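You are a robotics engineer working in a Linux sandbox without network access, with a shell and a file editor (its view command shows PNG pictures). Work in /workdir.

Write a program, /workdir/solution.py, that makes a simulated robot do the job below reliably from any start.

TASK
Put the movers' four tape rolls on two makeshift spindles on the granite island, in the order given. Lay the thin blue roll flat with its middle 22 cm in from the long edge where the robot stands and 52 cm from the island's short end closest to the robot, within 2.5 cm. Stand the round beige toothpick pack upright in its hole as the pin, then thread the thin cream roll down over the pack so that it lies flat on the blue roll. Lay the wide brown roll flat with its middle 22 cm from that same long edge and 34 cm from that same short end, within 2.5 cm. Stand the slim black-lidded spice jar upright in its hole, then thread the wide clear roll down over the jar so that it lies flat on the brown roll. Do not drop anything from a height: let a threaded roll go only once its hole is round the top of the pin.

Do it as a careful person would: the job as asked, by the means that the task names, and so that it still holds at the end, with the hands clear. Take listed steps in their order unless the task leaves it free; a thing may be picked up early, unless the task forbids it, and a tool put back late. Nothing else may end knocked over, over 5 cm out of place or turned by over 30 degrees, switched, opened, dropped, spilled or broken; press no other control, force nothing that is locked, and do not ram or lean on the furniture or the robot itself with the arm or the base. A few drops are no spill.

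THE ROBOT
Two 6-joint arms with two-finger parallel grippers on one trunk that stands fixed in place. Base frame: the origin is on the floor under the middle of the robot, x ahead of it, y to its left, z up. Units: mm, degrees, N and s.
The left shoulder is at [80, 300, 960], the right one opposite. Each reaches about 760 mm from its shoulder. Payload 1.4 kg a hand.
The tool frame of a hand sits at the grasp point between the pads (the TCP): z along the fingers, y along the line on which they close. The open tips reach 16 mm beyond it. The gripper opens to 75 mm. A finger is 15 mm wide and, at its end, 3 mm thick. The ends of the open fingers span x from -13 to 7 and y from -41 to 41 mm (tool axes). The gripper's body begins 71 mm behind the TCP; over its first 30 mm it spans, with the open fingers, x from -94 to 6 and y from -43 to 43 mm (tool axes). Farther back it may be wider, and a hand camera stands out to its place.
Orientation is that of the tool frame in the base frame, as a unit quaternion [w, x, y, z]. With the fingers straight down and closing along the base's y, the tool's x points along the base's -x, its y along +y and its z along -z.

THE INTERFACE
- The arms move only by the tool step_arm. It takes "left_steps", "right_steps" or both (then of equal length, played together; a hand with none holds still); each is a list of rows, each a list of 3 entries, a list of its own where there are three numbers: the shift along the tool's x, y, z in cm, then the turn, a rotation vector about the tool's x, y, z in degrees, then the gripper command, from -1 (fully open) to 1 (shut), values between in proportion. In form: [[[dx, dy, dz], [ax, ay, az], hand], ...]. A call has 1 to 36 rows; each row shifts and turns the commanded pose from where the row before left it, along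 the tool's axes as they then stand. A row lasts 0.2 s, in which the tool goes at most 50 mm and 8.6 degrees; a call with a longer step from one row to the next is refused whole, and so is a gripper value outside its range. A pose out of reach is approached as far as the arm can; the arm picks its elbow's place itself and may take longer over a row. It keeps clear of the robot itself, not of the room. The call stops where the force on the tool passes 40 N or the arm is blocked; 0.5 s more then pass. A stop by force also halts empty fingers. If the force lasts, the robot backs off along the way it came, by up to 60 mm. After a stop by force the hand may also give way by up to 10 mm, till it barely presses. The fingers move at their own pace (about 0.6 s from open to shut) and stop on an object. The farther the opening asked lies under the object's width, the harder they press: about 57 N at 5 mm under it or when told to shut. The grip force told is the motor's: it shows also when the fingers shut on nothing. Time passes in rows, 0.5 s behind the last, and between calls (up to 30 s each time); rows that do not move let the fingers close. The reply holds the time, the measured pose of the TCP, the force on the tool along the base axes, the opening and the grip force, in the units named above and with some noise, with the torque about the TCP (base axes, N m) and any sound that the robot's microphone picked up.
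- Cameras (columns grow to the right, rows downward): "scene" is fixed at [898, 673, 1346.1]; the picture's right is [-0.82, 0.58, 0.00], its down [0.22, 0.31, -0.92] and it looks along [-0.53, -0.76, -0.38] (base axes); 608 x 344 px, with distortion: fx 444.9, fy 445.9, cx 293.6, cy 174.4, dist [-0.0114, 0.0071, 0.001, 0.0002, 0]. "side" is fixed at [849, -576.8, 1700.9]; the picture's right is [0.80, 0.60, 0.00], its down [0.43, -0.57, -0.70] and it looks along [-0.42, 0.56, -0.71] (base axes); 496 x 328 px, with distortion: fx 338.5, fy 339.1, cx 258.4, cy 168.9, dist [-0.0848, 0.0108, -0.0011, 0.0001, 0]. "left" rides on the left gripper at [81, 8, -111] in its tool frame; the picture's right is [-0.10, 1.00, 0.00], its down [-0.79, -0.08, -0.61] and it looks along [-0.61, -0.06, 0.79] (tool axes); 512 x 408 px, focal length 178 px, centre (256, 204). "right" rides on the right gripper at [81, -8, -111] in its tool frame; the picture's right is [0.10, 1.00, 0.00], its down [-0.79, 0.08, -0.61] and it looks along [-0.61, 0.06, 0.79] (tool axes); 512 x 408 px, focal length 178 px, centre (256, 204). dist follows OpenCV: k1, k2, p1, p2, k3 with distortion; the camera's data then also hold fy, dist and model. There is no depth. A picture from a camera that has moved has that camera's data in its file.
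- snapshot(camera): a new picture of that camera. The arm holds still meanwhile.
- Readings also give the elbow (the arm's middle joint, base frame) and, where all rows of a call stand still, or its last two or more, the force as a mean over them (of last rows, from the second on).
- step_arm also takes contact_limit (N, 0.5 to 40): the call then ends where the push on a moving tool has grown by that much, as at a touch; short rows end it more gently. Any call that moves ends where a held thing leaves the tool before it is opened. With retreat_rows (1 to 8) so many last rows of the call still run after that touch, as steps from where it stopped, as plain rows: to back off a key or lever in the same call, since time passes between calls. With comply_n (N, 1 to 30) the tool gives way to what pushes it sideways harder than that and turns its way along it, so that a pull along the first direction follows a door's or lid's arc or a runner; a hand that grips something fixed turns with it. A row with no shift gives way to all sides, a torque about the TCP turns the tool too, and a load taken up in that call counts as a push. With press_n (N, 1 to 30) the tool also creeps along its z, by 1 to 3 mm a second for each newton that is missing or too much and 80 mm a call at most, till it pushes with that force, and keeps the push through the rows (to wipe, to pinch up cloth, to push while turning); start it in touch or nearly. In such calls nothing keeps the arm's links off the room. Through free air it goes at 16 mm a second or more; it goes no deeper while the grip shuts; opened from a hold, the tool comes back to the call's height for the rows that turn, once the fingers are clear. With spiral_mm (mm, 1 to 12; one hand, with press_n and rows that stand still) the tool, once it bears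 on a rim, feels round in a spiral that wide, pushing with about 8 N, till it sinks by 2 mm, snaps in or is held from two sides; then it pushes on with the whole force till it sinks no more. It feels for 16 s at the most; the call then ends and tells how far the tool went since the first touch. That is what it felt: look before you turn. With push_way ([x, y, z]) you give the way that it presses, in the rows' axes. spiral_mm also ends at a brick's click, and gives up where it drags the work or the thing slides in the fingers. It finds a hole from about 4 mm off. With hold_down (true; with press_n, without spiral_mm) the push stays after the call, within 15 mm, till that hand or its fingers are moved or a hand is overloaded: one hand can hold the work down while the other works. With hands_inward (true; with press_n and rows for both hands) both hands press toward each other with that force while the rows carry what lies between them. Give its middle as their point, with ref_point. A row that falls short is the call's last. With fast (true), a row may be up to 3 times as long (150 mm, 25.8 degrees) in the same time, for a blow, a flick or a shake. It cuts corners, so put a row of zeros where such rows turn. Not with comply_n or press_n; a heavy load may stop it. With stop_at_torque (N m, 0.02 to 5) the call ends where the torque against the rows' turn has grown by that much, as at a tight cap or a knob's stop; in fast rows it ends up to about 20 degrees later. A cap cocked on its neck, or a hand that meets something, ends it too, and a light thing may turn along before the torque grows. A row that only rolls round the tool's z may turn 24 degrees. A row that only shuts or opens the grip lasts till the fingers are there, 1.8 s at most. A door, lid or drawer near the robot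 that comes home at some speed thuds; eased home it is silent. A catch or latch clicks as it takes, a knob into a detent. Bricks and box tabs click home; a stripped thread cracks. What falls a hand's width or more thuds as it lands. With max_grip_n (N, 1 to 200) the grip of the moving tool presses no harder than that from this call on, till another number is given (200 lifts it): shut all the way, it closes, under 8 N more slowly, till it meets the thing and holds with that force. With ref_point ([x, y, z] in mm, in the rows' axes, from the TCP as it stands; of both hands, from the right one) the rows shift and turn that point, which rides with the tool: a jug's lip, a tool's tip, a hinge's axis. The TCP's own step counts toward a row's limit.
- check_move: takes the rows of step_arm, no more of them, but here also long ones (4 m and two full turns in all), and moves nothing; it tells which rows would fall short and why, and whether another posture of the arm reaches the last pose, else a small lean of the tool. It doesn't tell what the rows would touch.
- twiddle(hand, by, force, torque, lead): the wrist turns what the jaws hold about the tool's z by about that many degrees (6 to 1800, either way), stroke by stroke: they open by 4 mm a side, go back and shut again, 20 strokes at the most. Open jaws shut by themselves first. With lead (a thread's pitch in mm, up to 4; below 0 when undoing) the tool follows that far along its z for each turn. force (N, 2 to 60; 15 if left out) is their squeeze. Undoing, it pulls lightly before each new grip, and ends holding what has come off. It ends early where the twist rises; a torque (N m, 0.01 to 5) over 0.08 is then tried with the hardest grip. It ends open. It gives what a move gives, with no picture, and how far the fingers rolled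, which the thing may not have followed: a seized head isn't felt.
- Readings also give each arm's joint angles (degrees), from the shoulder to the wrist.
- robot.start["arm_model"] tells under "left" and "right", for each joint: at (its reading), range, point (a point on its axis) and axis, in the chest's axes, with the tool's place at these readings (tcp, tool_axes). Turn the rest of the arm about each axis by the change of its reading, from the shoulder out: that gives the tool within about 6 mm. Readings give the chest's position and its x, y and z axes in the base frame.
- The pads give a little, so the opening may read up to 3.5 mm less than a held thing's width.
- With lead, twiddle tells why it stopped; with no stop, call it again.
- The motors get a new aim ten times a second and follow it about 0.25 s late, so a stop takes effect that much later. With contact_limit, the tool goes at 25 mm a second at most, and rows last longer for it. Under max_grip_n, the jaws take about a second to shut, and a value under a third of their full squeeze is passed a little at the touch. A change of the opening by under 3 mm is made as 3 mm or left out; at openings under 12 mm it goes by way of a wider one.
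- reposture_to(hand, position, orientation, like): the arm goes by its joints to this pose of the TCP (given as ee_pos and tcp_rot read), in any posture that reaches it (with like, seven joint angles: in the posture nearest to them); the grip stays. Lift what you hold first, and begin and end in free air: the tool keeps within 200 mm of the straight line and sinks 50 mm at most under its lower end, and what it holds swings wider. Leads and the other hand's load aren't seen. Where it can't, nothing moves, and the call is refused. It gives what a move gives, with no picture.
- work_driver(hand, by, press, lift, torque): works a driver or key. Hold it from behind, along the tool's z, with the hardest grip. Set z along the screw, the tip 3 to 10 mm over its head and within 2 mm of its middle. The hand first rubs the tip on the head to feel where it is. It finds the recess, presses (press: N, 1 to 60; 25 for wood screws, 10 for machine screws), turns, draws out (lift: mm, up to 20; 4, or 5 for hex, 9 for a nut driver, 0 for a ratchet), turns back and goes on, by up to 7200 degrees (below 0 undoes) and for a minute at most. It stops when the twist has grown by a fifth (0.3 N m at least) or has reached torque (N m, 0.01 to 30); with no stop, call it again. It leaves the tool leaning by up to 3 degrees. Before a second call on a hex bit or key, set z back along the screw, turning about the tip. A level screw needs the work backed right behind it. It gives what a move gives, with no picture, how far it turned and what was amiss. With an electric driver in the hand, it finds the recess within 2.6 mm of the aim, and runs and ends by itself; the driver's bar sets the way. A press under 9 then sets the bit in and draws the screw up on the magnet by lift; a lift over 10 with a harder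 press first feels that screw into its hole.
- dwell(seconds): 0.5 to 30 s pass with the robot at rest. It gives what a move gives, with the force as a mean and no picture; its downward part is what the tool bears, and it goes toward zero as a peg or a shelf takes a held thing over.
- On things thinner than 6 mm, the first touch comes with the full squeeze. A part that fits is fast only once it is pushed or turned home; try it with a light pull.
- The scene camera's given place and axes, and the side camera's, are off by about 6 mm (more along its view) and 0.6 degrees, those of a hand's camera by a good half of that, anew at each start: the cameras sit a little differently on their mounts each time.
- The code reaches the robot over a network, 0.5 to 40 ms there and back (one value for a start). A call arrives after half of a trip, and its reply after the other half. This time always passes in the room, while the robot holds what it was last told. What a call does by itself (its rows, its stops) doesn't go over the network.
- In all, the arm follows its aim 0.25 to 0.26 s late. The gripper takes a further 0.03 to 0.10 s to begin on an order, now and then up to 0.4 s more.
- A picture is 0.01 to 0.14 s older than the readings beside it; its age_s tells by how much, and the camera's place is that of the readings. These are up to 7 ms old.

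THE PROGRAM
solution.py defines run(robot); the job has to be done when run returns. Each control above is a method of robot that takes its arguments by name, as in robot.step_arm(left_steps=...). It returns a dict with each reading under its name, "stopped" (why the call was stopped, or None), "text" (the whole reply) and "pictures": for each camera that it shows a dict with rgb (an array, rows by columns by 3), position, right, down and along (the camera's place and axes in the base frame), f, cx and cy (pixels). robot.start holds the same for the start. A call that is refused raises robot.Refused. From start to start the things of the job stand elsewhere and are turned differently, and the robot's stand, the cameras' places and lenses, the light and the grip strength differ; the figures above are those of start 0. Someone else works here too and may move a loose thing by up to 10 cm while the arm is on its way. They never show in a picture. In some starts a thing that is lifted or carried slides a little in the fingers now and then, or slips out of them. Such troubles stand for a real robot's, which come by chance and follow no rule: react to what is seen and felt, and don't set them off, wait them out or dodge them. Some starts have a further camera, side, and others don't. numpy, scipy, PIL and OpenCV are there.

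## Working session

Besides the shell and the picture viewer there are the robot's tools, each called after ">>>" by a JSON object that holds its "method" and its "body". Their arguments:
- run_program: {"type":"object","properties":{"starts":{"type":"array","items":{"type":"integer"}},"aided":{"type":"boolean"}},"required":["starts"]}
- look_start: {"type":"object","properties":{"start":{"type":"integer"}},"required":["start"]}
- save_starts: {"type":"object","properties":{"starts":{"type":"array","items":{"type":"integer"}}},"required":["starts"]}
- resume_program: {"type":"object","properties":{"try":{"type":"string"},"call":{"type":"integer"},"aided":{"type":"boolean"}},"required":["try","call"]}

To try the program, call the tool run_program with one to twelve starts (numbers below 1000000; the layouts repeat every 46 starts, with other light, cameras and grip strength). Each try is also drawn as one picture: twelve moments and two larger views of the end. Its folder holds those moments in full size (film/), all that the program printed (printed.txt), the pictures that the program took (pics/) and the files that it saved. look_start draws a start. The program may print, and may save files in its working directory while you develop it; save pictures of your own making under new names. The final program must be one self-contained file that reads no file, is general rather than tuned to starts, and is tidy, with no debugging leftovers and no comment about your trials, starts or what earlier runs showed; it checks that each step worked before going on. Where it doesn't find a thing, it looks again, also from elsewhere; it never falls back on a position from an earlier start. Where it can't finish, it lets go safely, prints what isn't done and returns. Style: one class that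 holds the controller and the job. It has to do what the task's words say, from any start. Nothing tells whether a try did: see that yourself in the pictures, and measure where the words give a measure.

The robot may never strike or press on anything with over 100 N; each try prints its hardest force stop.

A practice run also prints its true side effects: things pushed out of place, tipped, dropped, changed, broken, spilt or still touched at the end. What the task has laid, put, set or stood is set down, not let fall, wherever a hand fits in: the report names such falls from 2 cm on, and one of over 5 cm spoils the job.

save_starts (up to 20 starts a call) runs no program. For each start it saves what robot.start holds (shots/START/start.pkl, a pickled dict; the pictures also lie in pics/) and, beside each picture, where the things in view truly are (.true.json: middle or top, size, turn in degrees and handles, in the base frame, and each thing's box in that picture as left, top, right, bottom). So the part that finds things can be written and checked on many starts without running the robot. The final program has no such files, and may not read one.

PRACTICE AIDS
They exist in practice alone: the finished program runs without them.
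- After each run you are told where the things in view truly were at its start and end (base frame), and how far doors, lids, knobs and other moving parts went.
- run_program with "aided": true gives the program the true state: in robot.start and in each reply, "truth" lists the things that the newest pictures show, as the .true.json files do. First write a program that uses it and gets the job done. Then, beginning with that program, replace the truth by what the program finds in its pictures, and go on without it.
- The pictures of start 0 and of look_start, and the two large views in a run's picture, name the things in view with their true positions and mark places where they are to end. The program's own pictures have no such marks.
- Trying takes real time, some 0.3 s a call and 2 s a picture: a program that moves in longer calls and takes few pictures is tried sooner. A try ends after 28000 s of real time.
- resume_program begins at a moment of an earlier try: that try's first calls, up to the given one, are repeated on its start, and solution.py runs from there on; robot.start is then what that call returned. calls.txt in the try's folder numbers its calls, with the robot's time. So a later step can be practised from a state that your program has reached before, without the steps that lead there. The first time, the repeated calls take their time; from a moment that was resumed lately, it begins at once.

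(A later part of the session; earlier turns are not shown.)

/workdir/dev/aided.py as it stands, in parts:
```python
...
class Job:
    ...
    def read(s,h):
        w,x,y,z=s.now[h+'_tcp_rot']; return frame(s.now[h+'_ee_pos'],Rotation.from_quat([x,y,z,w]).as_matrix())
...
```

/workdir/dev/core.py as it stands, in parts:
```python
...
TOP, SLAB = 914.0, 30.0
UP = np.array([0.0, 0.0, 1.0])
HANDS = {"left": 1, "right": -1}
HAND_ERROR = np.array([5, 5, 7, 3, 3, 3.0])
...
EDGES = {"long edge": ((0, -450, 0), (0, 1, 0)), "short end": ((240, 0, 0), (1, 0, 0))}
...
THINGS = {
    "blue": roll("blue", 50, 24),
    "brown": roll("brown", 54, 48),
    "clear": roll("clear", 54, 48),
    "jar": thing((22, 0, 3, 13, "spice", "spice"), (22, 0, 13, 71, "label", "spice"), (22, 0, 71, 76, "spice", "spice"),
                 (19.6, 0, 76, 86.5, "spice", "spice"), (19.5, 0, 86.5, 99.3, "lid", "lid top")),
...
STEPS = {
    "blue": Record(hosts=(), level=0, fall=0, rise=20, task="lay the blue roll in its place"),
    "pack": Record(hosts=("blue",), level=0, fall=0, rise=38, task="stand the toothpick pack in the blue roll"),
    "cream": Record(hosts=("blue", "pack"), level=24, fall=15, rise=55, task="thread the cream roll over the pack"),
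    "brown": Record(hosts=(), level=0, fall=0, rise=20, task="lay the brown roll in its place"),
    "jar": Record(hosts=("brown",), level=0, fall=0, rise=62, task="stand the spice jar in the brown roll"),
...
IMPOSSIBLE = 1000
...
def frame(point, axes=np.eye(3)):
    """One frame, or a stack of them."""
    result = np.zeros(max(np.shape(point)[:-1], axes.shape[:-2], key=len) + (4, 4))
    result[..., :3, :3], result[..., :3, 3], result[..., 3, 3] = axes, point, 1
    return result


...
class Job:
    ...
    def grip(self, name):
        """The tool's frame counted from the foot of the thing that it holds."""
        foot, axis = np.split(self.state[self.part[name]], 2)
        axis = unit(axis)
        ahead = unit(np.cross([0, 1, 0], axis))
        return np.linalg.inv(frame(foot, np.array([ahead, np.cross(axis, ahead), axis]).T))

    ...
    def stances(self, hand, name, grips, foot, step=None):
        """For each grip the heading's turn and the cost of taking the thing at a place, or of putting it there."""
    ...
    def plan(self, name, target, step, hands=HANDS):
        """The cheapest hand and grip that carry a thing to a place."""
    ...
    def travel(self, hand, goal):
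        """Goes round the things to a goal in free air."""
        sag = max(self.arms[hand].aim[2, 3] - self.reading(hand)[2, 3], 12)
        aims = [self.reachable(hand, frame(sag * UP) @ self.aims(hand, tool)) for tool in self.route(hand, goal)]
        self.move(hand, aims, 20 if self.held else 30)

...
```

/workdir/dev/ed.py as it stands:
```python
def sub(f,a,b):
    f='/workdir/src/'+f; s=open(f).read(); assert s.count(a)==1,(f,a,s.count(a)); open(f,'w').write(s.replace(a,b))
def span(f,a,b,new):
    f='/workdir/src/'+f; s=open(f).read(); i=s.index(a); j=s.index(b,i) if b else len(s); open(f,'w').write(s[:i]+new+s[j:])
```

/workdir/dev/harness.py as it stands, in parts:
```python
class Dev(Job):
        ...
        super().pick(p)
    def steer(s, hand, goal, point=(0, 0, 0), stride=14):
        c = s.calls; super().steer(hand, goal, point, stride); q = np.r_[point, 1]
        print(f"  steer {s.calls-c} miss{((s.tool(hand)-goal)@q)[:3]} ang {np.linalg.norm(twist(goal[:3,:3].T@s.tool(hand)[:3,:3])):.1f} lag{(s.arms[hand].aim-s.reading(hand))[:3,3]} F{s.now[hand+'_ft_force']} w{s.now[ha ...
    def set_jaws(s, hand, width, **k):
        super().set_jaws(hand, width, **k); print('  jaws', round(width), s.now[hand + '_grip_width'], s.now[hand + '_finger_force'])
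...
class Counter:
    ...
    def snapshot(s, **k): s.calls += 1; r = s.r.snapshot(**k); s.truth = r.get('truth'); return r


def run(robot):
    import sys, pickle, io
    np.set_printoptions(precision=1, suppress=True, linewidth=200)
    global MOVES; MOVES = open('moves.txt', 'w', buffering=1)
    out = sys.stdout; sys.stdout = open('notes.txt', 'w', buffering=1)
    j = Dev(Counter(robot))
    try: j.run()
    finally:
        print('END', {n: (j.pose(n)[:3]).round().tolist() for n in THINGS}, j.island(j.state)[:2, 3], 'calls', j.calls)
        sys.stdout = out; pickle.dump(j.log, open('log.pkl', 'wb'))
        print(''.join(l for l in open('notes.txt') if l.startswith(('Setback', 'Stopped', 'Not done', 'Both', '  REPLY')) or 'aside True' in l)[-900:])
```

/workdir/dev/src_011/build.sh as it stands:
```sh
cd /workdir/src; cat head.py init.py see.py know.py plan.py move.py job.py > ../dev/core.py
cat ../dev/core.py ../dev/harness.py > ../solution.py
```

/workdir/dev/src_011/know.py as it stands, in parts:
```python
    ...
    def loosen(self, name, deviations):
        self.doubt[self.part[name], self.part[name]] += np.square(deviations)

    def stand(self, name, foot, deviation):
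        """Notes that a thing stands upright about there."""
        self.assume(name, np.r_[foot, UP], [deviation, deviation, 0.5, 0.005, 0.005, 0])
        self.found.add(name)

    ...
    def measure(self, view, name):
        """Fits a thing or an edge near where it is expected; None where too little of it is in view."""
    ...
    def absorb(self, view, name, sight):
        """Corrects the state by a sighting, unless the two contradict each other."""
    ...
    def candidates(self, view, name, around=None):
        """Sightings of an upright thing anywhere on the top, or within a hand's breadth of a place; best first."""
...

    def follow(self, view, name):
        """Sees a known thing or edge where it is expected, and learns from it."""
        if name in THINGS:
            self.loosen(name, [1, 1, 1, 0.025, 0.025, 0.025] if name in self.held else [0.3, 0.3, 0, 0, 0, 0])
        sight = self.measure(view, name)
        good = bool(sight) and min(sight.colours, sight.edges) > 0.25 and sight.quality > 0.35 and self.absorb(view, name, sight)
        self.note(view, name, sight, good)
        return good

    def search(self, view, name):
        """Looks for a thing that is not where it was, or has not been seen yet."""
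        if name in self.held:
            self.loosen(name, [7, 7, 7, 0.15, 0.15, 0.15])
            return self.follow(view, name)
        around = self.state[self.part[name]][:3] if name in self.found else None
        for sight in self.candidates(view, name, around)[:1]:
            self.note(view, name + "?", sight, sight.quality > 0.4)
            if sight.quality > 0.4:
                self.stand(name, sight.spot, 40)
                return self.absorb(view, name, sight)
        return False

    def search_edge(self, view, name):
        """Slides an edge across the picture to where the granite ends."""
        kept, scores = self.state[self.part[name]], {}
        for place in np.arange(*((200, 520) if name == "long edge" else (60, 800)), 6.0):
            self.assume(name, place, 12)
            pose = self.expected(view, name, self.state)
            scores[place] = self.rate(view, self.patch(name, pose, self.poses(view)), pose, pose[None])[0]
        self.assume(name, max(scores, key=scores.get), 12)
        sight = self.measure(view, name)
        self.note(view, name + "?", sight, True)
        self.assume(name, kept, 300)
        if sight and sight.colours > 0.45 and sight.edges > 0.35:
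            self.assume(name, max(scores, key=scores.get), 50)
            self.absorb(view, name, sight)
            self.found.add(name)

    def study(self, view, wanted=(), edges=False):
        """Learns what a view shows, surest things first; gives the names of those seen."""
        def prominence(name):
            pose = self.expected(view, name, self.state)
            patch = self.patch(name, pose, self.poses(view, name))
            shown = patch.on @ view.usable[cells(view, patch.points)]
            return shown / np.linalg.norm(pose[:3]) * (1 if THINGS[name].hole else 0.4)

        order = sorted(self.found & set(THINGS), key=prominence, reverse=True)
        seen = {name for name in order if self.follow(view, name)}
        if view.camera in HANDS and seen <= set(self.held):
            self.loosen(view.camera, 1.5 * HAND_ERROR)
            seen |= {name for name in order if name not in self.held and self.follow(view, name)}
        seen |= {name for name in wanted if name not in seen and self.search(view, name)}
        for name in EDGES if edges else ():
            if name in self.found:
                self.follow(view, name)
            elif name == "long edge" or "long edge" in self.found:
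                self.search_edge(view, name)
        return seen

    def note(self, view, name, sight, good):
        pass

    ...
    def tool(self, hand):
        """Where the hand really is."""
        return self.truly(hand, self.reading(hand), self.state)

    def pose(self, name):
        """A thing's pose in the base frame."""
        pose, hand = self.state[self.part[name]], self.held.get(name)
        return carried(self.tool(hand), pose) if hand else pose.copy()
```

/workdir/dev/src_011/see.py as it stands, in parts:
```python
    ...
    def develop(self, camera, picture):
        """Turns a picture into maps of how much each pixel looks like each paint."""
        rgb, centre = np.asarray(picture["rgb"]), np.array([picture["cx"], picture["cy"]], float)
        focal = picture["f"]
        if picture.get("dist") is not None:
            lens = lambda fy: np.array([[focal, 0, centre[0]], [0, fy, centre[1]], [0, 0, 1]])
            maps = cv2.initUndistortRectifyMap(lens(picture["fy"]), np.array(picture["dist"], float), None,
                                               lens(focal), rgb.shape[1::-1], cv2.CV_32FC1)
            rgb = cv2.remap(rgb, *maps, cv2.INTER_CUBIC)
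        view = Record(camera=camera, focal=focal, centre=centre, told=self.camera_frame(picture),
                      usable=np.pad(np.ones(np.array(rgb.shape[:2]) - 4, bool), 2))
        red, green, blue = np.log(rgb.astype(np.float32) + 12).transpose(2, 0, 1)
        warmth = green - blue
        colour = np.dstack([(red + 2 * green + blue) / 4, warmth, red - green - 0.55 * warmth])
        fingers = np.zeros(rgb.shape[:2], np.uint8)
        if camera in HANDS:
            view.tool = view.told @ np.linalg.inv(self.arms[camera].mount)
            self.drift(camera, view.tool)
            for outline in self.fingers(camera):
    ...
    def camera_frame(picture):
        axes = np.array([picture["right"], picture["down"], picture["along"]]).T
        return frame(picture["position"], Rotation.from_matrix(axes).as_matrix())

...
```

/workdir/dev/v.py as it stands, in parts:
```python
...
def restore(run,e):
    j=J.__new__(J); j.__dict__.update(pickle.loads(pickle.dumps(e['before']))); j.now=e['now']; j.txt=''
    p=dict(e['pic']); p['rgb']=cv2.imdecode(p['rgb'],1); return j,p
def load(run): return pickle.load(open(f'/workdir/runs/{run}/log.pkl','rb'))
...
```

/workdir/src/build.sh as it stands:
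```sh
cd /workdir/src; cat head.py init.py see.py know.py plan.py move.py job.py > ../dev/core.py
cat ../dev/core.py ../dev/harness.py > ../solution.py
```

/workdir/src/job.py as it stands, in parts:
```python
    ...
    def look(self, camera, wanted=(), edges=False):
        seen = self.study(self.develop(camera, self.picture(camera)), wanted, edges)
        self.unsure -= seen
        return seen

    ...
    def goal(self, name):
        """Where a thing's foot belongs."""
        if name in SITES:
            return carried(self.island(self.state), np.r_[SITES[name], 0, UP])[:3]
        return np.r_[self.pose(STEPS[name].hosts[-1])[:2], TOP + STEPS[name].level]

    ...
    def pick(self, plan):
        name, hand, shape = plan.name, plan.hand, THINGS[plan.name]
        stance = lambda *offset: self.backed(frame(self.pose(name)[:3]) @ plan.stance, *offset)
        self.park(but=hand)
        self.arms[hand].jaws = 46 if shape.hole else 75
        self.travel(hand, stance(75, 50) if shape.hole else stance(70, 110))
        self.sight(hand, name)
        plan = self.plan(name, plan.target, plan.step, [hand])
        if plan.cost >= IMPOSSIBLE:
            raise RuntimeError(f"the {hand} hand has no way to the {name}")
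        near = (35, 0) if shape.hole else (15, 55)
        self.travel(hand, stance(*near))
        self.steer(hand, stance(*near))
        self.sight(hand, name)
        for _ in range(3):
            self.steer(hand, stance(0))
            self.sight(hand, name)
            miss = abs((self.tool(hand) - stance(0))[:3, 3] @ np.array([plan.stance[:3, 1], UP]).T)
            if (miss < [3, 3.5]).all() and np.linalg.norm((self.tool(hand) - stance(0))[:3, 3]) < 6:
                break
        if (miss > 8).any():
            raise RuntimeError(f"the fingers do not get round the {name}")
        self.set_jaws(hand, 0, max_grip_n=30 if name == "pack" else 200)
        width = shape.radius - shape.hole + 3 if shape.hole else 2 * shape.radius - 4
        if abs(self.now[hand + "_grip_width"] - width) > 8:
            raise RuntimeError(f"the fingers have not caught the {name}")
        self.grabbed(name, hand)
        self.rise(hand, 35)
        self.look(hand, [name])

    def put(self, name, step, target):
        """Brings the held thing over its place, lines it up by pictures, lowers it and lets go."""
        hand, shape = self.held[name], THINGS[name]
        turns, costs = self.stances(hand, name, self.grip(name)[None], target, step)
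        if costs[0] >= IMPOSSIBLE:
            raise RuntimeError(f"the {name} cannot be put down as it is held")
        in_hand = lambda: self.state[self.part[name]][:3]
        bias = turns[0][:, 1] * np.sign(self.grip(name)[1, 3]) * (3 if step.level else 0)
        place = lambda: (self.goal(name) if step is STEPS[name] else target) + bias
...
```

```bash
cd /workdir/src; PYTHONPATH=../dev python - <<'E'
from ed import *
span('know.py','    def follow(','    def search_edge','''    def follow(self, view, name):
        """Sees a known thing or edge where it is expected, and learns from it; notes it if its place is empty."""
        if name in THINGS:
            self.loosen(name, [1, 1, 1, 0.025, 0.025, 0.025] if name in self.held else [0.3, 0.3, 0, 0, 0, 0])
        sight = self.measure(view, name)
        plain = bool(sight) and min(sight.colours, sight.edges) > 0.25 and sight.quality > 0.35
        good = plain and self.absorb(view, name, sight)
        if sight and not good and (plain or sight.quality < 0.3):
            view.missed.add(name)
        self.note(view, name, sight, good)
        return good

    def search(self, view, name, quality):
        """Looks for a thing that is not where it was, or has not been seen yet."""
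        if name in self.held:
            self.loosen(name, [7, 7, 7, 0.15, 0.15, 0.15])
            return self.follow(view, name)
        around = self.state[self.part[name]][:3] if name in self.found else None
        for sight in self.candidates(view, name, around)[:1]:
            self.note(view, name + "?", sight, sight.quality > quality)
            if sight.quality > quality:
                self.stand(name, sight.spot, 40)
                return self.absorb(view, name, sight)
        return False

''')
span('know.py','        if view.camera in HANDS and seen <= set(self.held):','        for name in EDGES if edges','''        if view.camera in HANDS and view.missed - set(self.held) and seen <= set(self.held):
            doubt = self.doubt.copy()
            self.loosen(view.camera, 1.5 * HAND_ERROR)
            seen |= {name for name in order if name not in self.held and self.follow(view, name)}
            if seen <= set(self.held):
                self.doubt = doubt
        lost = [name for name in THINGS if name in {*wanted, *view.missed} - seen]
        seen |= {name for name in lost if self.search(view, name, 0.4 if name in wanted else 0.55)}
''')
sub('see.py','told=self.camera_frame(picture),\n','told=self.camera_frame(picture), missed=set(),\n')
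span('job.py','        for _ in range(3):\n            self.steer(hand, stance(0))','        self.set_jaws(hand, 0,','''        across = plan.stance[:3, 1]
        for _ in range(3):
            self.steer(hand, stance(0))
            self.sight(hand, name)
            ahead, aside, above = [np.cross(across, UP), across, UP] @ (self.tool(hand) - stance(0))[:3, 3]
            if abs(ahead) < 5 and abs(aside) < 3 and abs(above) < 3.5:
                break
        if abs(aside) > 8 or above > 7:
            raise RuntimeError(f"the fingers do not get round the {name}")
''')
span('job.py','    def put(','        for _ in range(3):\n            self.steer(hand, stance(step.fall)','''    def check_place(self, name, step, target):
        """Makes sure that the held thing's place is as planned, and gives the heading to put it there with."""
        turns, costs = self.stances(self.held[name], name, self.grip(name)[None], target, step)
        if not all(map(self.done, step.hosts)) or (step.hosts and np.linalg.norm(self.goal(name) - target) > 25):
            raise RuntimeError(f"the place for the {name} is not as it was")
        if costs[0] >= IMPOSSIBLE:
            raise RuntimeError(f"the {name} cannot be put down as it is held")
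        return turns[0]

    def put(self, name, step, target):
        """Brings the held thing over its place, lines it up by pictures, lowers it and lets go."""
        hand, heading = self.held[name], self.check_place(name, step, target)
        in_hand = lambda: self.state[self.part[name]][:3]
        bias = heading[:, 1] * np.sign(self.grip(name)[1, 3]) * (3 if step.level else 0)
        place = lambda: (self.goal(name) if step is STEPS[name] else target) + bias
        stance = lambda height: frame(place() + height * UP, heading) @ self.grip(name)
        self.travel(hand, stance(step.rise + 8))
        looks = (self.look(camera, step.hosts[:1]) for camera in (hand, *self.fixed))
        if not any(seen & set(step.hosts) or not step.hosts for seen in looks):
            self.unsure |= set(step.hosts)
        for attempt in range(5):
            self.check_place(name, step, target)
            self.steer(hand, stance(step.rise), in_hand())
            seen = self.look(hand, [name])
            if name in seen and np.hypot(*(self.pose(name)[:2] - place()[:2])) < 2.6 + 0.6 * attempt:
                break
        else:
            raise RuntimeError(f"the {name} does not line up")
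''')
E
sed -i 's/def steer(s, hand, goal, point=(0, 0, 0), stride=14)/def steer(s, hand, goal, point=np.zeros(3), stride=14)/; s/if r\[.stopped.\] or any(.sound. in x or .heard. in x for x in r): print(.*$/if r["stopped"] or any("sound" in x or "heard" in x or "out of reach" in x for x in r): print("  REPLY", s.calls, {a: b for a, b in r.items() if a not in ("text", "pictures", "truth") and not a.startswith(("left_", "right_", "chest")) and "allow" not in a})/' ../dev/harness.py; sh build.sh; cd ../dev; export OMP_NUM_THREADS=1; cat > r1.py <<'E'
import sys,glob,time
from v import *
def one(run):
    L=load(run); out=''
    for i,e in enumerate(L):
        if e['pic'] is None: continue
        j,p=restore(run,e); v=j.develop(e['cam'],p); seen=j.study(v,e['wanted'],e['edges'])
        if v.missed or '?' in j.txt and i>4: out+=f"{run} {i} {e['cam']} {v.missed} "+' '.join(w for w in j.txt.split() if '!' in w or '?' in w)+'\n'
    return out
if __name__=='__main__':
    from multiprocessing import Pool
    with Pool(2) as P: print(''.join(P.map(one,sys.argv[1:],1)))
E
time python r1.py 008_start0 008_start27 011_start3 011_start12 011_start17 011_start21 011_start33 011_start7
```

```text
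008_start0 2 left {'pack'} pack:0.13/0.30/-1! pack?:0.08/0.49/-1!
008_start0 31 left {'pack'} pack:0.06/0.45/-1!
008_start27 4 right {'pack'} pack:0.20/0.35/-1! pack?:0.20/0.38/-1!
008_start27 26 right {'pack'} pack:0.25/0.29/-1! pack?:0.27/0.39/-1!
008_start27 29 left {'pack'} pack:0.15/0.44/-1! pack?:0.15/0.46/-1!
008_start27 30 left {'pack'} pack:0.08/0.34/-1!
008_start27 56 side {'pack'} pack:0.12/0.18/-1! pack?:0.31/0.23/-1!
011_start3 4 right {'jar'} jar:0.18/0.02/-1! jar?:0.18/0.02/-1!
011_start3 5 right {'pack'} pack:0.26/0.21/-1! pack?:0.25/0.44/-1!
011_start3 40 left set() brown?:0.22/0.14/-1!
011_start3 58 left set() brown?:0.10/0.11/-1!
011_start12 7 right {'pack'} pack:0.45/0.14/-1! pack?:0.53/0.43/-1!
011_start12 31 left {'brown', 'pack'} brown:0.35/0.12/-1! pack:0.09/0.47/-1! brown:0.39/0.18/-1!
011_start12 40 left set() brown?:0.18/0.13/-1!
011_start17 26 right {'pack'} pack:0.22/0.37/-1! pack?:0.18/0.51/-1!
011_start17 61 left {'pack'} pack:0.04/0.35/-1! pack?:0.13/0.23/-1!
011_start17 70 left {'pack'} pack:0.13/0.42/-1! pack?:0.11/0.49/-1!
011_start17 79 left {'pack'} pack:0.11/0.22/-1! pack?:0.09/0.28/-1!
011_start17 84 left set() brown?:0.17/0.14/-1!
011_start17 88 left {'pack'} pack:0.07/0.43/-1!
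011_start17 91 left {'pack'} pack:0.07/0.36/-1!
011_start17 102 left {'pack'} pack:0.13/0.44/-1! pack?:0.11/0.11/-1!
011_start33 14 right {'cream'} cream:0.23/0.25/-1! cream?:0.23/0.33/-1!
011_start33 18 right {'cream'} cream:-0.00/0.50/-1! cream?:0.21/0.34/-1!
011_start33 42 left {'pack'} pack:0.14/0.39/-1! pack?:0.12/0.38/-1!
011_start33 43 left {'brown'} brown:0.18/0.37/-1! pack:0.16/0.46/-1! brown?:0.19/0.41/-1!
011_start33 44 left {'brown'} brown:0.20/0.39/-1! pack:0.17/0.48/-1! brown?:0.20/0.48/-1!
011_start33 45 left {'pack'} brown:0.18/0.59/-1! pack:0.16/0.42/-1! pack?:0.16/0.42/-1!
011_start33 48 left {'pack'} pack:0.09/0.26/-1!
011_start33 57 left {'pack'} pack:0.11/0.47/-1! pack?:0.12/0.16/-1!
011_start33 66 left {'pack'} pack:0.10/0.37/-1!
011_start33 67 left {'pack'} pack:0.12/0.32/-1! pack?:0.11/0.35/-1!

real	1m2.547s
user	2m0.406s
sys	0m0.676s
```

```bash
cd /workdir; python - <<'E'
s=open('dev/harness.py').read()
s=s.replace('''        sys.stdout = out; pickle.dump''','''        verdict = ''
        T = robot.snapshot(camera='scene').get('truth') or []
        C = [t['top'] for t in T + (robot.start.get('truth') or []) if 'near corner' in t['name']]
        if C:
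            for k, g in (('masking', (60, -90)), ('toothpick', (60, -90)), ('packing', (60, 90)), ('paprika', (60, 90))):
                for t in sorted((t for t in T if k in t['name']), key=lambda t: t['centre'][2]):
                    d = np.subtract(t['centre'], [C[0][0] + g[0], C[0][1] + g[1], TOP]); verdict += f" {k[:4]}({d[0]:.0f},{d[1]:.0f},{d[2]:.0f})" + (f"t{t['tilt']}" if t['tilt'] > 2 else '')
        print('VERDICT' + verdict)
        sys.stdout = out; pickle.dump''')
s=s.replace("'Both', '  REPLY'))","'Both', '  REPLY', 'VERDICT'))").replace("print(''.join(l for l in","print(''.join((l[:24] + '\\n' if 'PICK' in l else l) for l in")
open('dev/harness.py','w').write(s)
E
sh src/build.sh; tail -8 dev/harness.py
```

```text
        C = [t['top'] for t in T + (robot.start.get('truth') or []) if 'near corner' in t['name']]
        if C:
            for k, g in (('masking', (60, -90)), ('toothpick', (60, -90)), ('packing', (60, 90)), ('paprika', (60, 90))):
                for t in sorted((t for t in T if k in t['name']), key=lambda t: t['centre'][2]):
                    d = np.subtract(t['centre'], [C[0][0] + g[0], C[0][1] + g[1], TOP]); verdict += f" {k[:4]}({d[0]:.0f},{d[1]:.0f},{d[2]:.0f})" + (f"t{t['tilt']}" if t['tilt'] > 2 else '')
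        print('VERDICT' + verdict)
        sys.stdout = out; pickle.dump(j.log, open('log.pkl', 'wb'))
        print(''.join((l[:24] + '\n' if 'PICK' in l else l) for l in open('notes.txt') if l.startswith(('Setback', 'Stopped', 'Not done', 'Both', '  REPLY', 'VERDICT')) or 'aside True' in l)[-900:])
```

>>> {"method": "run_program", "body": {"starts": [7,15,23,17,58,79,60,62], "aided": true}}

```text
start 7: the program ran to its end; ended at 355 s after 338 calls; force stops 0; side effects: none; picture: runs/015_start7/film.png
truly, at the start (base frame, mm): masking tape roll middle [502.0, -157.0, 926.0], turned 6.0 degrees; near corner of the island top [540.0, 0.0, 914.0], turned -90.0 degrees; toothpick pack middle [700.0, -116.0, 947.0], turned -90.0 degrees; masking tape roll middle [614.0, -304.0, 926.0], turned -146.0 degrees; packing tape roll middle [598.0, 192.0, 938.0], turned -91.0 degrees; paprika jar middle [829.0, 267.0, 964.0], turned -116.0 degrees; packing tape roll middle [620.0, 314.0, 938.0], turned -90.0 degrees; cutlery top drawer middle [599.0, 90.0, 769.0], slid to 0.0 (shut 0.0, open 430.0); toddler drawer middle [597.0, -610.0, 768.0], slid to 0.0 (shut 0.0, open 430.0)
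truly, at the end (base frame, mm): masking tape roll middle [604.0, -92.0, 926.0], turned 10.0 degrees; near corner of the island top [540.0, 0.0, 914.0], turned -90.0 degrees; toothpick pack middle [606.0, -95.0, 947.0], turned -112.0 degrees; masking tape roll middle [604.0, -91.0, 950.0], turned -123.0 degrees; packing tape roll middle [599.0, 88.0, 938.0], turned -103.0 degrees; paprika jar middle [831.0, 259.0, 964.0], turned -84.0 degrees; packing tape roll middle [463.0, 285.0, 938.0], turned -99.0 degrees; drinking glass middle [720.0, -500.0, 969.0], turned -90.0 degrees
truly, parts that move: cutlery top drawer slides from 0 (shut) to 430 (open) mm: 0 at the start, 0 to 0 on the way, 0 at the end; toddler drawer slides from 0 (shut) to 430 (open) mm: 0 at the start, 0 to 0 on the way, 0 at the end; cutlery second drawer slides from 0 (shut) to 430 (open) mm: 0 at the start, 0 to 0 on the way, 0 at the end
out of reach or hemmed in
Setback: the jar is out of reach or hemmed in
Setback: the jar is out of reach or hemmed in
Setback: the jar is out of reach or hemmed in
Setback: the jar is out of reach or hemmed in
Setback: the jar is out of reach or hemmed in
Setback: the jar is out of reach or hemmed in
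Setback: the jar is out of reach or hemmed in
Setback: the jar is out of reach or hemmed in
Setback: the jar is out of reach or hemmed in
Setback: the jar is out of reach or hemmed in
Setback: the jar is out of reach or hemmed in
Setback: the jar is out of reach or hemmed in
Setback: the jar is out of reach or hemmed in
Setback: the jar is out of reach or hemmed in
Setback: the jar is out of reach or hemmed in
Not done: stand the spice jar in the brown roll; thread the clear roll over the jar
VERDICT mask(4,-2,12) mask(4,-1,36) toot(6,-5,33) pack(-1,-2,24) pack(-137,195,24) papr(231,169,50)

start 15: the program ran to its end; ended at 339 s after 314 calls; force stops 0; side effects: none; picture: runs/015_start15/film.png
truly, at the start (base frame, mm): masking tape roll middle [424.0, -304.0, 926.0], turned -177.0 degrees; near corner of the island top [540.0, -200.0, 914.0], turned -90.0 degrees; toothpick pack middle [700.0, -299.0, 947.0], turned -90.0 degrees; masking tape roll middle [582.0, -420.0, 926.0], turned 114.0 degrees; packing tape roll middle [447.0, 59.0, 938.0], turned -141.0 degrees; paprika jar middle [808.0, 113.0, 964.0], turned 86.0 degrees; packing tape roll middle [620.0, 131.0, 938.0], turned -90.0 degrees
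truly, at the end (base frame, mm): masking tape roll middle [604.0, -295.0, 926.0], turned -171.0 degrees; near corner of the island top [540.0, -200.0, 914.0], turned -90.0 degrees; toothpick pack middle [607.0, -297.0, 947.0], turned -91.0 degrees; masking tape roll middle [607.0, -292.0, 950.0], turned 89.0 degrees; packing tape roll middle [605.0, -117.0, 938.0], turned -168.0 degrees; paprika jar middle [808.0, 113.0, 964.0], turned 86.0 degrees; packing tape roll middle [456.0, -101.0, 938.0], turned -109.0 degrees
truly, parts that move: cutlery top drawer slides from 0 (shut) to 430 (open) mm: 0 at the start, 0 to 0 on the way, 0 at the end; cutlery second drawer slides from 0 (shut) to 430 (open) mm: 0 at the start, 0 to 0 on the way, 0 at the end
is out of reach or hemmed in
Setback: the jar is out of reach or hemmed in
Setback: the jar is out of reach or hemmed in
Setback: the jar is out of reach or hemmed in
Setback: the jar is out of reach or hemmed in
Setback: the jar is out of reach or hemmed in
Setback: the jar is out of reach or hemmed in
Setback: the jar is out of reach or hemmed in
Setback: the jar is out of reach or hemmed in
Setback: the jar is out of reach or hemmed in
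Setback: the jar is out of reach or hemmed in
Setback: the jar is out of reach or hemmed in
Setback: the jar is out of reach or hemmed in
Setback: the jar is out of reach or hemmed in
Setback: the jar is out of reach or hemmed in
Setback: the jar is out of reach or hemmed in
Not done: stand the spice jar in the brown roll; thread the clear roll over the jar
VERDICT mask(4,-5,12) mask(7,-2,36) toot(7,-7,33) pack(5,-7,24) pack(-144,9,24) papr(208,223,50)

start 23: the program ran to its end; ended at 375 s after 390 calls; force stops 0; side effects: none; picture: runs/015_start23/film.png
truly, at the start (base frame, mm): masking tape roll middle [456.0, -428.0, 926.0], turned 102.0 degrees; near corner of the island top [490.0, -250.0, 914.0], turned -90.0 degrees; toothpick pack middle [679.0, -410.0, 947.0], turned -90.0 degrees; masking tape roll middle [591.0, -536.0, 926.0], turned 87.0 degrees; packing tape roll middle [400.0, 10.0, 938.0], turned -21.0 degrees; paprika jar middle [762.0, 23.0, 964.0], turned 42.0 degrees; packing tape roll middle [607.0, 59.0, 938.0], turned 138.0 degrees
truly, at the end (base frame, mm): masking tape roll middle [551.0, -345.0, 926.0], turned 98.0 degrees; near corner of the island top [490.0, -250.0, 914.0], turned -90.0 degrees; toothpick pack middle [552.0, -346.0, 947.0], turned -95.0 degrees; masking tape roll middle [551.0, -341.0, 950.0], turned 107.0 degrees; packing tape roll middle [552.0, -166.0, 938.0], turned -45.0 degrees; paprika jar middle [554.0, -170.0, 964.0], turned 21.0 degrees; packing tape roll middle [554.0, -173.0, 986.0], turned 104.0 degrees
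truly, parts that move: cutlery top drawer slides from 0 (shut) to 430 (open) mm: 0 at the start, 0 to 0 on the way, 0 at the end; toddler drawer slides from 0 (shut) to 430 (open) mm: 0 at the start, 0 to 0 on the way, 0 at the end; wipes tub lid turns from 0 (shut) to 110 (open) degrees: -0 at the start, -0 to -0 on the way, -0 at the end; cutlery second drawer slides from 0 (shut) to 430 (open) mm: 0 at the start, 0 to 0 on the way, 0 at the end
Setback: the brown is not where it was
PICK clear left cost 68 
Both spindles are done.
VERDICT mask(1,-5,12) mask(1,-1,36) toot(2,-6,33) pack(2,-6,24) pack(4,-13,72) papr(4,-10,50)

start 17: the program ran to its end; ended at 156 s after 100 calls; force stops 0; side effects: none; picture: runs/015_start17/film.png
truly, at the start (base frame, mm): masking tape roll middle [461.0, -135.0, 926.0], turned -74.0 degrees; near corner of the island top [540.0, 0.0, 914.0], turned -90.0 degrees; toothpick pack middle [736.0, -160.0, 947.0], turned -90.0 degrees; masking tape roll middle [601.0, -283.0, 926.0], turned -174.0 degrees; packing tape roll middle [535.0, 116.0, 938.0], turned -61.0 degrees; paprika jar middle [811.0, 259.0, 964.0], turned -90.0 degrees; packing tape roll middle [659.0, 269.0, 938.0], turned 166.0 degrees; cutlery top drawer middle [599.0, 90.0, 769.0], slid to 0.0 (shut 0.0, open 430.0); toddler drawer middle [597.0, -610.0, 768.0], slid to 0.0 (shut 0.0, open 430.0)
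truly, at the end (base frame, mm): masking tape roll middle [602.0, -91.0, 926.0], turned -77.0 degrees; near corner of the island top [540.0, 0.0, 914.0], turned -90.0 degrees; toothpick pack middle [791.0, -149.0, 947.0], turned -93.0 degrees; masking tape roll middle [601.0, -283.0, 926.0], turned -174.0 degrees; packing tape roll middle [535.0, 116.0, 938.0], turned -61.0 degrees; paprika jar middle [811.0, 259.0, 964.0], turned -90.0 degrees; packing tape roll middle [659.0, 269.0, 938.0], turned 166.0 degrees; drinking glass middle [720.0, -500.0, 969.0], turned -90.0 degrees
truly, parts that move: cutlery top drawer slides from 0 (shut) to 430 (open) mm: 0 at the start, 0 to 0 on the way, 0 at the end; toddler drawer slides from 0 (shut) to 430 (open) mm: 0 at the start, 0 to 0 on the way, 0 at the end; cutlery second drawer slides from 0 (shut) to 430 (open) mm: 0 at the start, 0 to 0 on the way, 0 at the end; wipes tub lid turns from 0 (shut) to 110 (open) degrees: -0 at the start, -0 to -0 on the way, -0 at the end
 pack is out of reach or hemmed in
Setback: the pack is out of reach or hemmed in
Setback: the pack is out of reach or hemmed in
Setback: the pack is out of reach or hemmed in
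Setback: the pack is out of reach or hemmed in
Setback: the pack is out of reach or hemmed in
Setback: the pack is out of reach or hemmed in
Setback: the pack is out of reach or hemmed in
Setback: the pack is out of reach or hemmed in
Setback: the pack is out of reach or hemmed in
Setback: the pack is out of reach or hemmed in
Setback: the pack is out of reach or hemmed in
Setback: the pack is out of reach or hemmed in
Not done: stand the toothpick pack in the blue roll; thread the cream roll over the pack; lay the brown roll in its place; stand the spice jar in the brown roll; thread the clear roll over the jar
VERDICT mask(2,-1,12) mask(1,-193,12) toot(191,-59,33) pack(-65,26,24) pack(59,179,24) papr(211,169,50)

start 58: the program ran to its end; ended at 310 s after 312 calls; force stops 0; side effects: none; picture: runs/015_start58/film.png
truly, at the start (base frame, mm): masking tape roll middle [425.0, -220.0, 926.0], turned 2.0 degrees; near corner of the island top [540.0, -100.0, 914.0], turned -90.0 degrees; toothpick pack middle [700.0, -195.0, 947.0], turned -90.0 degrees; masking tape roll middle [588.0, -403.0, 926.0], turned 23.0 degrees; packing tape roll middle [469.0, 183.0, 938.0], turned -91.0 degrees; paprika jar middle [731.0, 68.0, 964.0], turned -178.0 degrees; packing tape roll middle [620.0, 235.0, 938.0], turned -90.0 degrees; cutlery top drawer middle [599.0, -10.0, 769.0], slid to 0.0 (shut 0.0, open 430.0)
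truly, at the end (base frame, mm): masking tape roll middle [603.0, -196.0, 926.0], turned 2.0 degrees; near corner of the island top [540.0, -100.0, 914.0], turned -90.0 degrees; toothpick pack middle [604.0, -198.0, 947.0], turned -93.0 degrees; masking tape roll middle [603.0, -192.0, 950.0], turned 50.0 degrees; packing tape roll middle [590.0, -10.0, 938.0], turned -109.0 degrees; paprika jar middle [589.0, -10.0, 964.0], turned 172.0 degrees; packing tape roll middle [588.0, -11.0, 986.0], turned -135.0 degrees
truly, parts that move: cutlery top drawer slides from 0 (shut) to 430 (open) mm: 0 at the start, 0 to 0 on the way, 0 at the end; cutlery second drawer slides from 0 (shut) to 430 (open) mm: 0 at the start, 0 to 0 on the way, 0 at the end; wipes tub lid turns from 0 (shut) to 110 (open) degrees: -0 at the start, -0 to -0 on the way, -0 at the end; toddler drawer slides from 0 (shut) to 430 (open) mm: 0 at the start, 0 to 0 on the way, 0 at the end
Setback: the pack is not where it was
Both spindles are done.
VERDICT mask(3,-6,12) mask(3,-2,36) toot(4,-8,33) pack(-10,0,24) pack(-12,-1,72) papr(-11,0,50)

start 79: the program ran to its end; ended at 280 s after 288 calls; force stops 0; side effects: none; picture: runs/015_start79/film.png
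truly, at the start (base frame, mm): masking tape roll middle [505.0, -97.0, 926.0], turned 77.0 degrees; near corner of the island top [540.0, 50.0, 914.0], turned -90.0 degrees; toothpick pack middle [737.0, -110.0, 947.0], turned -90.0 degrees; masking tape roll middle [657.0, -220.0, 926.0], turned -90.0 degrees; packing tape roll middle [540.0, 168.0, 938.0], turned -85.0 degrees; paprika jar middle [732.0, 76.0, 964.0], turned 106.0 degrees; packing tape roll middle [621.0, 352.0, 938.0], turned -78.0 degrees; cutlery top drawer middle [599.0, 140.0, 769.0], slid to 0.0 (shut 0.0, open 430.0); toddler drawer middle [597.0, -560.0, 768.0], slid to 0.0 (shut 0.0, open 430.0); drinking glass middle [720.0, -450.0, 969.0], turned -90.0 degrees
truly, at the end (base frame, mm): masking tape roll middle [604.0, -43.0, 926.0], turned 81.0 degrees; near corner of the island top [540.0, 50.0, 914.0], turned -90.0 degrees; toothpick pack middle [607.0, -44.0, 947.0], turned -81.0 degrees; masking tape roll middle [604.0, -41.0, 950.0], turned -60.0 degrees; packing tape roll middle [601.0, 138.0, 938.0], turned -76.0 degrees; paprika jar middle [604.0, 138.0, 964.0], turned 78.0 degrees; packing tape roll middle [603.0, 135.0, 986.0], turned -101.0 degrees; drinking glass middle [720.0, -450.0, 969.0], turned -90.0 degrees; drinking glass middle [730.0, -550.0, 969.0], turned -90.0 degrees; toddler drawer middle [597.0, -560.0, 768.0], slid to 0.0 (shut 0.0, open 430.0)
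truly, parts that move: cutlery top drawer slides from 0 (shut) to 430 (open) mm: 0 at the start, 0 to 0 on the way, 0 at the end; toddler drawer slides from 0 (shut) to 430 (open) mm: 0 at the start, 0 to 0 on the way, 0 at the end; cutlery second drawer slides from 0 (shut) to 430 (open) mm: 0 at the start, 0 to 0 on the way, 0 at the end; wipes tub lid turns from 0 (shut) to 110 (open) degrees: -0 at the start, -0 to -0 on the way, -0 at the end
Both spindles are done.
VERDICT mask(4,-3,12) mask(4,-1,36) toot(7,-4,33) pack(1,-2,24) pack(3,-5,72) papr(4,-2,50)

start 60: the program ran to its end; ended at 368 s after 368 calls; force stops 0; side effects: none; picture: runs/015_start60/film.png
truly, at the start (base frame, mm): masking tape roll middle [467.0, -214.0, 926.0], turned 172.0 degrees; near corner of the island top [540.0, -100.0, 914.0], turned -90.0 degrees; toothpick pack middle [700.0, -202.0, 947.0], turned -90.0 degrees; masking tape roll middle [624.0, -354.0, 926.0], turned 65.0 degrees; packing tape roll middle [453.0, 89.0, 938.0], turned 164.0 degrees; paprika jar middle [781.0, 175.0, 964.0], turned 58.0 degrees; packing tape roll middle [620.0, 228.0, 938.0], turned -90.0 degrees; cutlery top drawer middle [599.0, -10.0, 769.0], slid to 0.0 (shut 0.0, open 430.0)
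truly, at the end (base frame, mm): masking tape roll middle [604.0, -194.0, 926.0], turned 167.0 degrees; near corner of the island top [540.0, -100.0, 914.0], turned -90.0 degrees; toothpick pack middle [606.0, -197.0, 947.0], turned -108.0 degrees; masking tape roll middle [601.0, -193.0, 950.0], turned 83.0 degrees; packing tape roll middle [601.0, -15.0, 938.0], turned 150.0 degrees; paprika jar middle [602.0, -15.0, 964.0], turned 38.0 degrees; packing tape roll middle [604.0, -17.0, 986.0], turned -149.0 degrees
truly, parts that move: cutlery top drawer slides from 0 (shut) to 430 (open) mm: 0 at the start, 0 to 0 on the way, 0 at the end; toddler drawer slides from 0 (shut) to 430 (open) mm: 0 at the start, 0 to 0 on the way, 0 at the end; cutlery second drawer slides from 0 (shut) to 430 (open) mm: 0 at the start, 0 to 0 on the way, 0 at the end
PICK clear left cost 47 
Both spindles are done.
VERDICT mask(4,-4,12) mask(1,-3,36) toot(6,-7,33) pack(1,-5,24) pack(4,-7,72) papr(2,-5,50)

start 62: the program ran to its end; ended at 342 s after 356 calls; force stops 0; side effects: none; picture: runs/015_start62/film.png
truly, at the start (base frame, mm): masking tape roll middle [493.0, -284.0, 926.0], turned 5.0 degrees; near corner of the island top [490.0, -150.0, 914.0], turned -90.0 degrees; toothpick pack middle [650.0, -281.0, 947.0], turned -90.0 degrees; masking tape roll middle [593.0, -446.0, 926.0], turned 19.0 degrees; packing tape roll middle [503.0, -8.0, 938.0], turned 38.0 degrees; paprika jar middle [758.0, 85.0, 964.0], turned -11.0 degrees; packing tape roll middle [570.0, 149.0, 938.0], turned -90.0 degrees
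truly, at the end (base frame, mm): masking tape roll middle [553.0, -243.0, 926.0], turned -8.0 degrees; near corner of the island top [490.0, -150.0, 914.0], turned -90.0 degrees; toothpick pack middle [559.0, -245.0, 947.0], turned -86.0 degrees; masking tape roll middle [558.0, -241.0, 950.0], turned 34.0 degrees; packing tape roll middle [555.0, -66.0, 938.0], turned 27.0 degrees; paprika jar middle [558.0, -67.0, 964.0], turned -30.0 degrees; packing tape roll middle [558.0, -71.0, 986.0], turned -111.0 degrees; drinking glass middle [670.0, -650.0, 969.0], turned -90.0 degrees
truly, parts that move: cutlery top drawer slides from 0 (shut) to 430 (open) mm: 0 at the start, 0 to 0 on the way, 0 at the end; wipes tub lid turns from 0 (shut) to 110 (open) degrees: -0 at the start, -0 to -0 on the way, -0 at the end; toddler drawer slides from 0 (shut) to 430 (open) mm: 0 at the start, 0 to 0 on the way, 0 at the end; cutlery second drawer slides from 0 (shut) to 430 (open) mm: 0 at the start, 0 to 0 on the way, 0 at the end
Setback: the blue is not where it was
PICK clear left cost 50 
Both spindles are done.
VERDICT mask(3,-3,12) mask(8,-1,36) toot(9,-5,33) pack(5,-6,24) pack(8,-11,72) papr(8,-7,50)
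```

```bash
cd /workdir; grep -A34 "PICK jar" runs/015_start7/notes.txt | cut -c1-200 | head -42; echo; grep -A16 "LIES clear" runs/015_start15/notes.txt | cut -c1-220 | head -24; echo;  grep -A12 "PICK pack" runs/015_start17/notes.txt | cut -c1-240 | head -30
```

```text
PICK jar left cost 105 tilt 86 off [-21.    0.9  92.6] at [832.6 267.4 914.3] to [603.1  88.7 914. ] aside False t=258.3 call 265
  #47 look left pick:1000 H[-5.9 -0.8 11.8 -0.3 -3.   1. ] jar[ 4.1  0.7 -0.1]t0 | jar:0.50/0.75/2 brown- cream- blue- clear- pack-
  steer 3 miss[-0.2  0.6  1.3] ang 0.9 lag[  0.9   3.3 -10.8] F[-0.5, -0.7, 2.7] w75.0
  #48 look left pick:1007 H[-10.1  -0.6  11.8  -0.3  -2.9   1.1] jar[ 5.2  0.5 -0.1]t0 | jar:0.50/0.61/4 brown- cream- blue- clear- pack-
  steer 11 miss[-4.4 -0.2  3.7] ang 1.8 lag[ 0.3  1.8 -4.5] F[-11.0, 0.7, 0.2] w75.0
  #49 look left pick:1011 H[-13.4   0.1  11.9  -0.3  -2.9   1. ] jar[ 5.9  0.3 -0.1]t0 | jar:0.39/0.54/5 brown- cream- blue- clear- pack-
  steer 7 miss[-10.4   0.4   3.5] ang 1.3 lag[  0.9   1.3 -13.4] F[-14.0, 1.0, -1.1] w75.0
  #50 look left pick:1011 H[-14.3   0.5  12.4  -0.2  -2.9   1. ] jar[ 6.1  0.2 -0.1]t0 | jar:0.40/0.56/2 brown- cream- blue- clear- pack-
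  steer 2 miss[-8.4  0.2  6.7] ang 2.6 lag[ -0.4   0.9 -24.1] F[-5.2, 0.3, 3.1] w75.0
  #51 look left pick:1011 H[-14.8   1.2  12.4  -0.2  -3.    1.1] jar[ 6.3  0.1 -0.1]t0 | jar:0.44/0.50/1 brown- cream- blue- clear- pack-
  jaws 0 0.0 40.5
Setback: the fingers have not caught the jar
  jaws 20 20.0 0.0
  steer 8 miss[-0.2  0.2 -2.9] ang 1.3 lag[-1.5 -0.2 14.9] F[5.4, 0.0, -1.0] w20.0
Setback: the jar is out of reach or hemmed in
  steer 3 miss[-0.9  0.1  1.8] ang 0.7 lag[-0.  -0.2  4.7] F[14.4, 0.0, 1.0] w20.0
  #52 look scene survey:962 H[ 3.7 -0.9 -0.2  0.1 -0.3  0. ] jar[ 4.2  7.6 -0.2]t0 | brown:0.82/0.60/1 cream:0.75/0.70/1 clear:0.87/0.76/1 blue:0.53/0.74/0 jar:0.44/0.56/2 pack:0.54/0.58/3 long edge:0
Setback: the jar is out of reach or hemmed in
  #53 look scene survey:962 H[ 4.2 -0.9  0.6  0.1 -0.4  0. ] jar[ 4.2  7.4 -0.2]t0 | brown:0.83/0.62/1 cream:0.74/0.70/1 clear:0.86/0.74/0 blue:0.54/0.74/0 jar:0.44/0.57/1 pack:0.53/0.55/2 long edge:0
Setback: the jar is out of reach or hemmed in
  #54 look scene survey:962 H[ 4.5 -0.8  0.9  0.1 -0.4 -0. ] jar[ 4.2  7.2 -0.2]t0 | brown:0.83/0.60/1 cream:0.75/0.69/0 clear:0.87/0.74/0 blue:0.53/0.75/0 jar:0.44/0.57/1 pack:0.52/0.52/1 long edge:0
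Setback: the jar is out of reach or hemmed in
  #55 look scene survey:962 H[ 4.8 -0.8  1.2  0.1 -0.4 -0. ] jar[ 4.2  7.  -0.2]t0 | brown:0.83/0.62/1 cream:0.75/0.69/0 clear:0.86/0.74/0 blue:0.53/0.75/0 jar:0.44/0.60/1 pack:0.52/0.51/1 long edge:0
Setback: the jar is out of reach or hemmed in
  #56 look scene survey:962 H[ 4.9 -0.8  1.4  0.1 -0.4 -0. ] jar[ 4.2  6.8 -0.2]t0 | brown:0.82/0.60/1 cream:0.74/0.69/0 clear:0.86/0.73/0 blue:0.53/0.74/0 jar:0.44/0.58/1 pack:0.52/0.54/1 long edge:0
Setback: the jar is out of reach or hemmed in
  #57 look scene survey:962 H[ 5.1 -0.8  1.5  0.1 -0.4 -0. ] jar[ 4.3  6.7 -0.2]t0 | brown:0.83/0.59/1 cream:0.72/0.69/0 clear:0.87/0.73/0 blue:0.54/0.74/0 jar:0.43/0.56/0 pack:0.52/0.54/1 long edge:0
Setback: the jar is out of reach or hemmed in
  #58 look scene survey:962 H[ 5.2 -0.8  1.5  0.1 -0.4 -0. ] jar[ 4.3  6.5 -0.2]t0 | brown:0.83/0.60/1 cream:0.75/0.68/0 clear:0.87/0.73/0 blue:0.53/0.73/0 jar:0.43/0.57/1 pack:0.54/0.55/1 long edge:0
Setback: the jar is out of reach or hemmed in
  #59 look scene survey:962 H[ 5.3 -0.8  1.6  0.1 -0.4 -0. ] jar[ 4.3  6.4 -0.2]t0 | brown:0.83/0.61/1 cream:0.74/0.69/0 clear:0.85/0.72/0 blue:0.54/0.76/0 jar:0.43/0.56/0 pack:0.52/0.53/1 long edge:0
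Setback: the jar is out of reach or hemmed in
  #60 look scene survey:962 H[ 5.5 -0.8  1.7  0.1 -0.4 -0. ] jar[ 4.3  6.2 -0.2]t0 | brown:0.83/0.61/1 cream:0.73/0.69/0 clear:0.85/0.74/0 blue:0.53/0.75/0 jar:0.43/0.59/0 pack:0.54/0.57/1 long edge:0
Setback: the jar is out of reach or hemmed in
  #61 look scene survey:962 H[ 5.6 -0.7  1.6  0.1 -0.4  0. ] jar[ 4.4  6.1 -0.2]t0 | brown:0.83/0.60/1 cream:0.74/0.69/0 clear:0.86/0.71/0 blue:0.55/0.74/0 jar:0.43/0.57/1 pack:0.52/0.53/1 long edge:0

  LIES clear [-346.6 -210.6  -49.9] False
PICK jar left cost 134 tilt 86 off [-20.4   5.1  92.6] at [809.7 110.8 914.2] to [ 606.5 -117.8  914. ] aside False t=229.9 call 235
  #44 look left pick:1000 H[-9.7 -3.8 15.1  1.8 -3.9 -0.7] jar[ 2.6 -2.1 -0.2]t0 | jar:0.54/0.75/7 clear- blue- pack- brown- cream-
  steer 4 miss[-0.3  0.1 -1. ] ang 0.4 lag[ 1.4  1.8 -7.8] F[2.7, -1.7, 2.1] w74.5
  #45 look left pick:1007 H[-14.2  -2.6  15.1   1.7  -4.   -0.7] jar[ 3.8 -2.3 -0.2]t0 | jar:0.55/0.65/5 clear- blue- pack- brown- cream-
  steer 11 miss[-11.3   2.3  -4.4] ang 0.3 lag[-0.   1.1  3.3] F[6.6, -2.2, 0.8] w74.5
  #46 look left pick:1011 H[-34.7   3.8  10.3   1.6  -3.9  -1. ] jar[ 4.3 -2.5 -0.2]t0 | jar:0.50/0.57/32! clear- blue- pack- brown- cream- jar:0.50/0.64/9 clear- blue- pack- brown- cream-
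  steer 3 miss[-33.8   8.7  -0.6] ang 0.2 lag[-0.8  1.2 -9. ] F[0.6, 0.2, 1.4] w74.5
  #47 look left pick:1011 H[-35.7   4.3   9.9   1.2  -4.4  -1.1] jar[ 4.3 -2.5 -0.2]t0 | jar:0.49/0.64/1 clear- blue- pack- brown- cream-
  steer 5 miss[-36.1   9.5  -1.1] ang 0.3 lag[-1.4  0.1 -5.6] F[-7.4, 1.6, -1.0] w74.5
  #48 look left pick:1011 H[-36.5   4.7   9.5   1.4  -4.6  -1.1] jar[ 4.5 -2.6 -0.2]t0 | jar:0.48/0.66/2 clear- blue- pack- brown- cream-
  jaws 0 0.0 42.8
Setback: the fingers have not caught the jar
  jaws 20 20.0 0.1
  steer 9 miss[ 0.3 -0.2 -6. ] ang 0.9 lag[-2.2  1.5 18.1] F[5.0, -1.0, -1.9] w20.0
Setback: the jar is out of reach or hemmed in
  steer 7 miss[ 0.9  0.2 -2.7] ang 0.5 lag[ 0.8  0.2 -7.3] F[-3.3, 1.5, -0.6] w20.0

PICK pack right cost 20 tilt 65 off [ 0.  0. 53.] at [ 738.  -160.7  914.3] to [604.5 -90.9 914. ] aside False t=54.6 call 54
  #12 look right pick:1000 H[-2.3  2.1  6.8  0.7 -1.7 -2.1] pack[ 1.9 -0.7  0.8]t0 | blue:0.58/0.78/1 pack:0.64/0.62/1 jar:0.57/0.71/0 cream- clear- brown-
  steer 4 miss[ 1.1 -0.3 -0.6] ang 0.4 lag[ 1.1 -1.2 -1.6] F[-5.3, -1.1, -0.7] w75.1
  #13 look right pick:1007 H[-2.5  2.4  6.9  0.6 -1.5 -2. ] pack[ 3.1 -0.4  0.6]t0 | blue:0.64/0.64/0 pack:0.38/0.21/-1! cream- jar:0.57/0.66/0 clear- brown- pack?:0.56/0.54/-1
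Setback: the pack is not where it was
  steer 4 miss[-0.5 -0.2 -0.6] ang 1.3 lag[-1.4 -0.3 13.2] F[0.4, 0.2, -2.2] w75.1
Setback: the pack is out of reach or hemmed in
  steer 3 miss[-0.5 -0.1 -1.6] ang 0.4 lag[-0.4  0.4  5.1] F[3.3, 0.6, 1.8] w75.1
  #14 look scene survey:962 H[ 0.7 -2.1 -3.4 -0.4 -0.  -0. ] pack[ 2.6 -0.3  0.5]t0 | clear:0.84/0.66/0 brown:0.82/0.69/0 blue:0.70/0.63/1 cream:0.78/0.72/1 jar:0.70/0.70/0 pack:0.49/0.50/1 long edge:0.72/0.55/0 short end:0.60/0.92/0
Setback: the pack is out of reach or hemmed in
  #15 look scene survey:962 H[ 0.8 -2.  -3.4 -0.4 -0.  -0.1] pack[ 2.6 -0.1  0.5]t0 | clear:0.85/0.66/0 brown:0.82/0.70/0 blue:0.72/0.63/1 cream:0.79/0.73/1 jar:0.71/0.71/0 pack:0.49/0.49/0 long edge:0.72/0.55/0 short end:0.60/0.92/0
Setback: the pack is out of reach or hemmed in
  #16 look scene survey:962 H[ 0.7 -2.  -3.5 -0.4 -0.  -0.1] pack[2.7 0.2 0.5]t0 | clear:0.85/0.66/0 brown:0.83/0.70/1 blue:0.71/0.64/1 cream:0.79/0.72/1 jar:0.72/0.70/0 pack:0.51/0.51/1 long edge:0.71/0.52/0 short end:0.59/0.92/0
```

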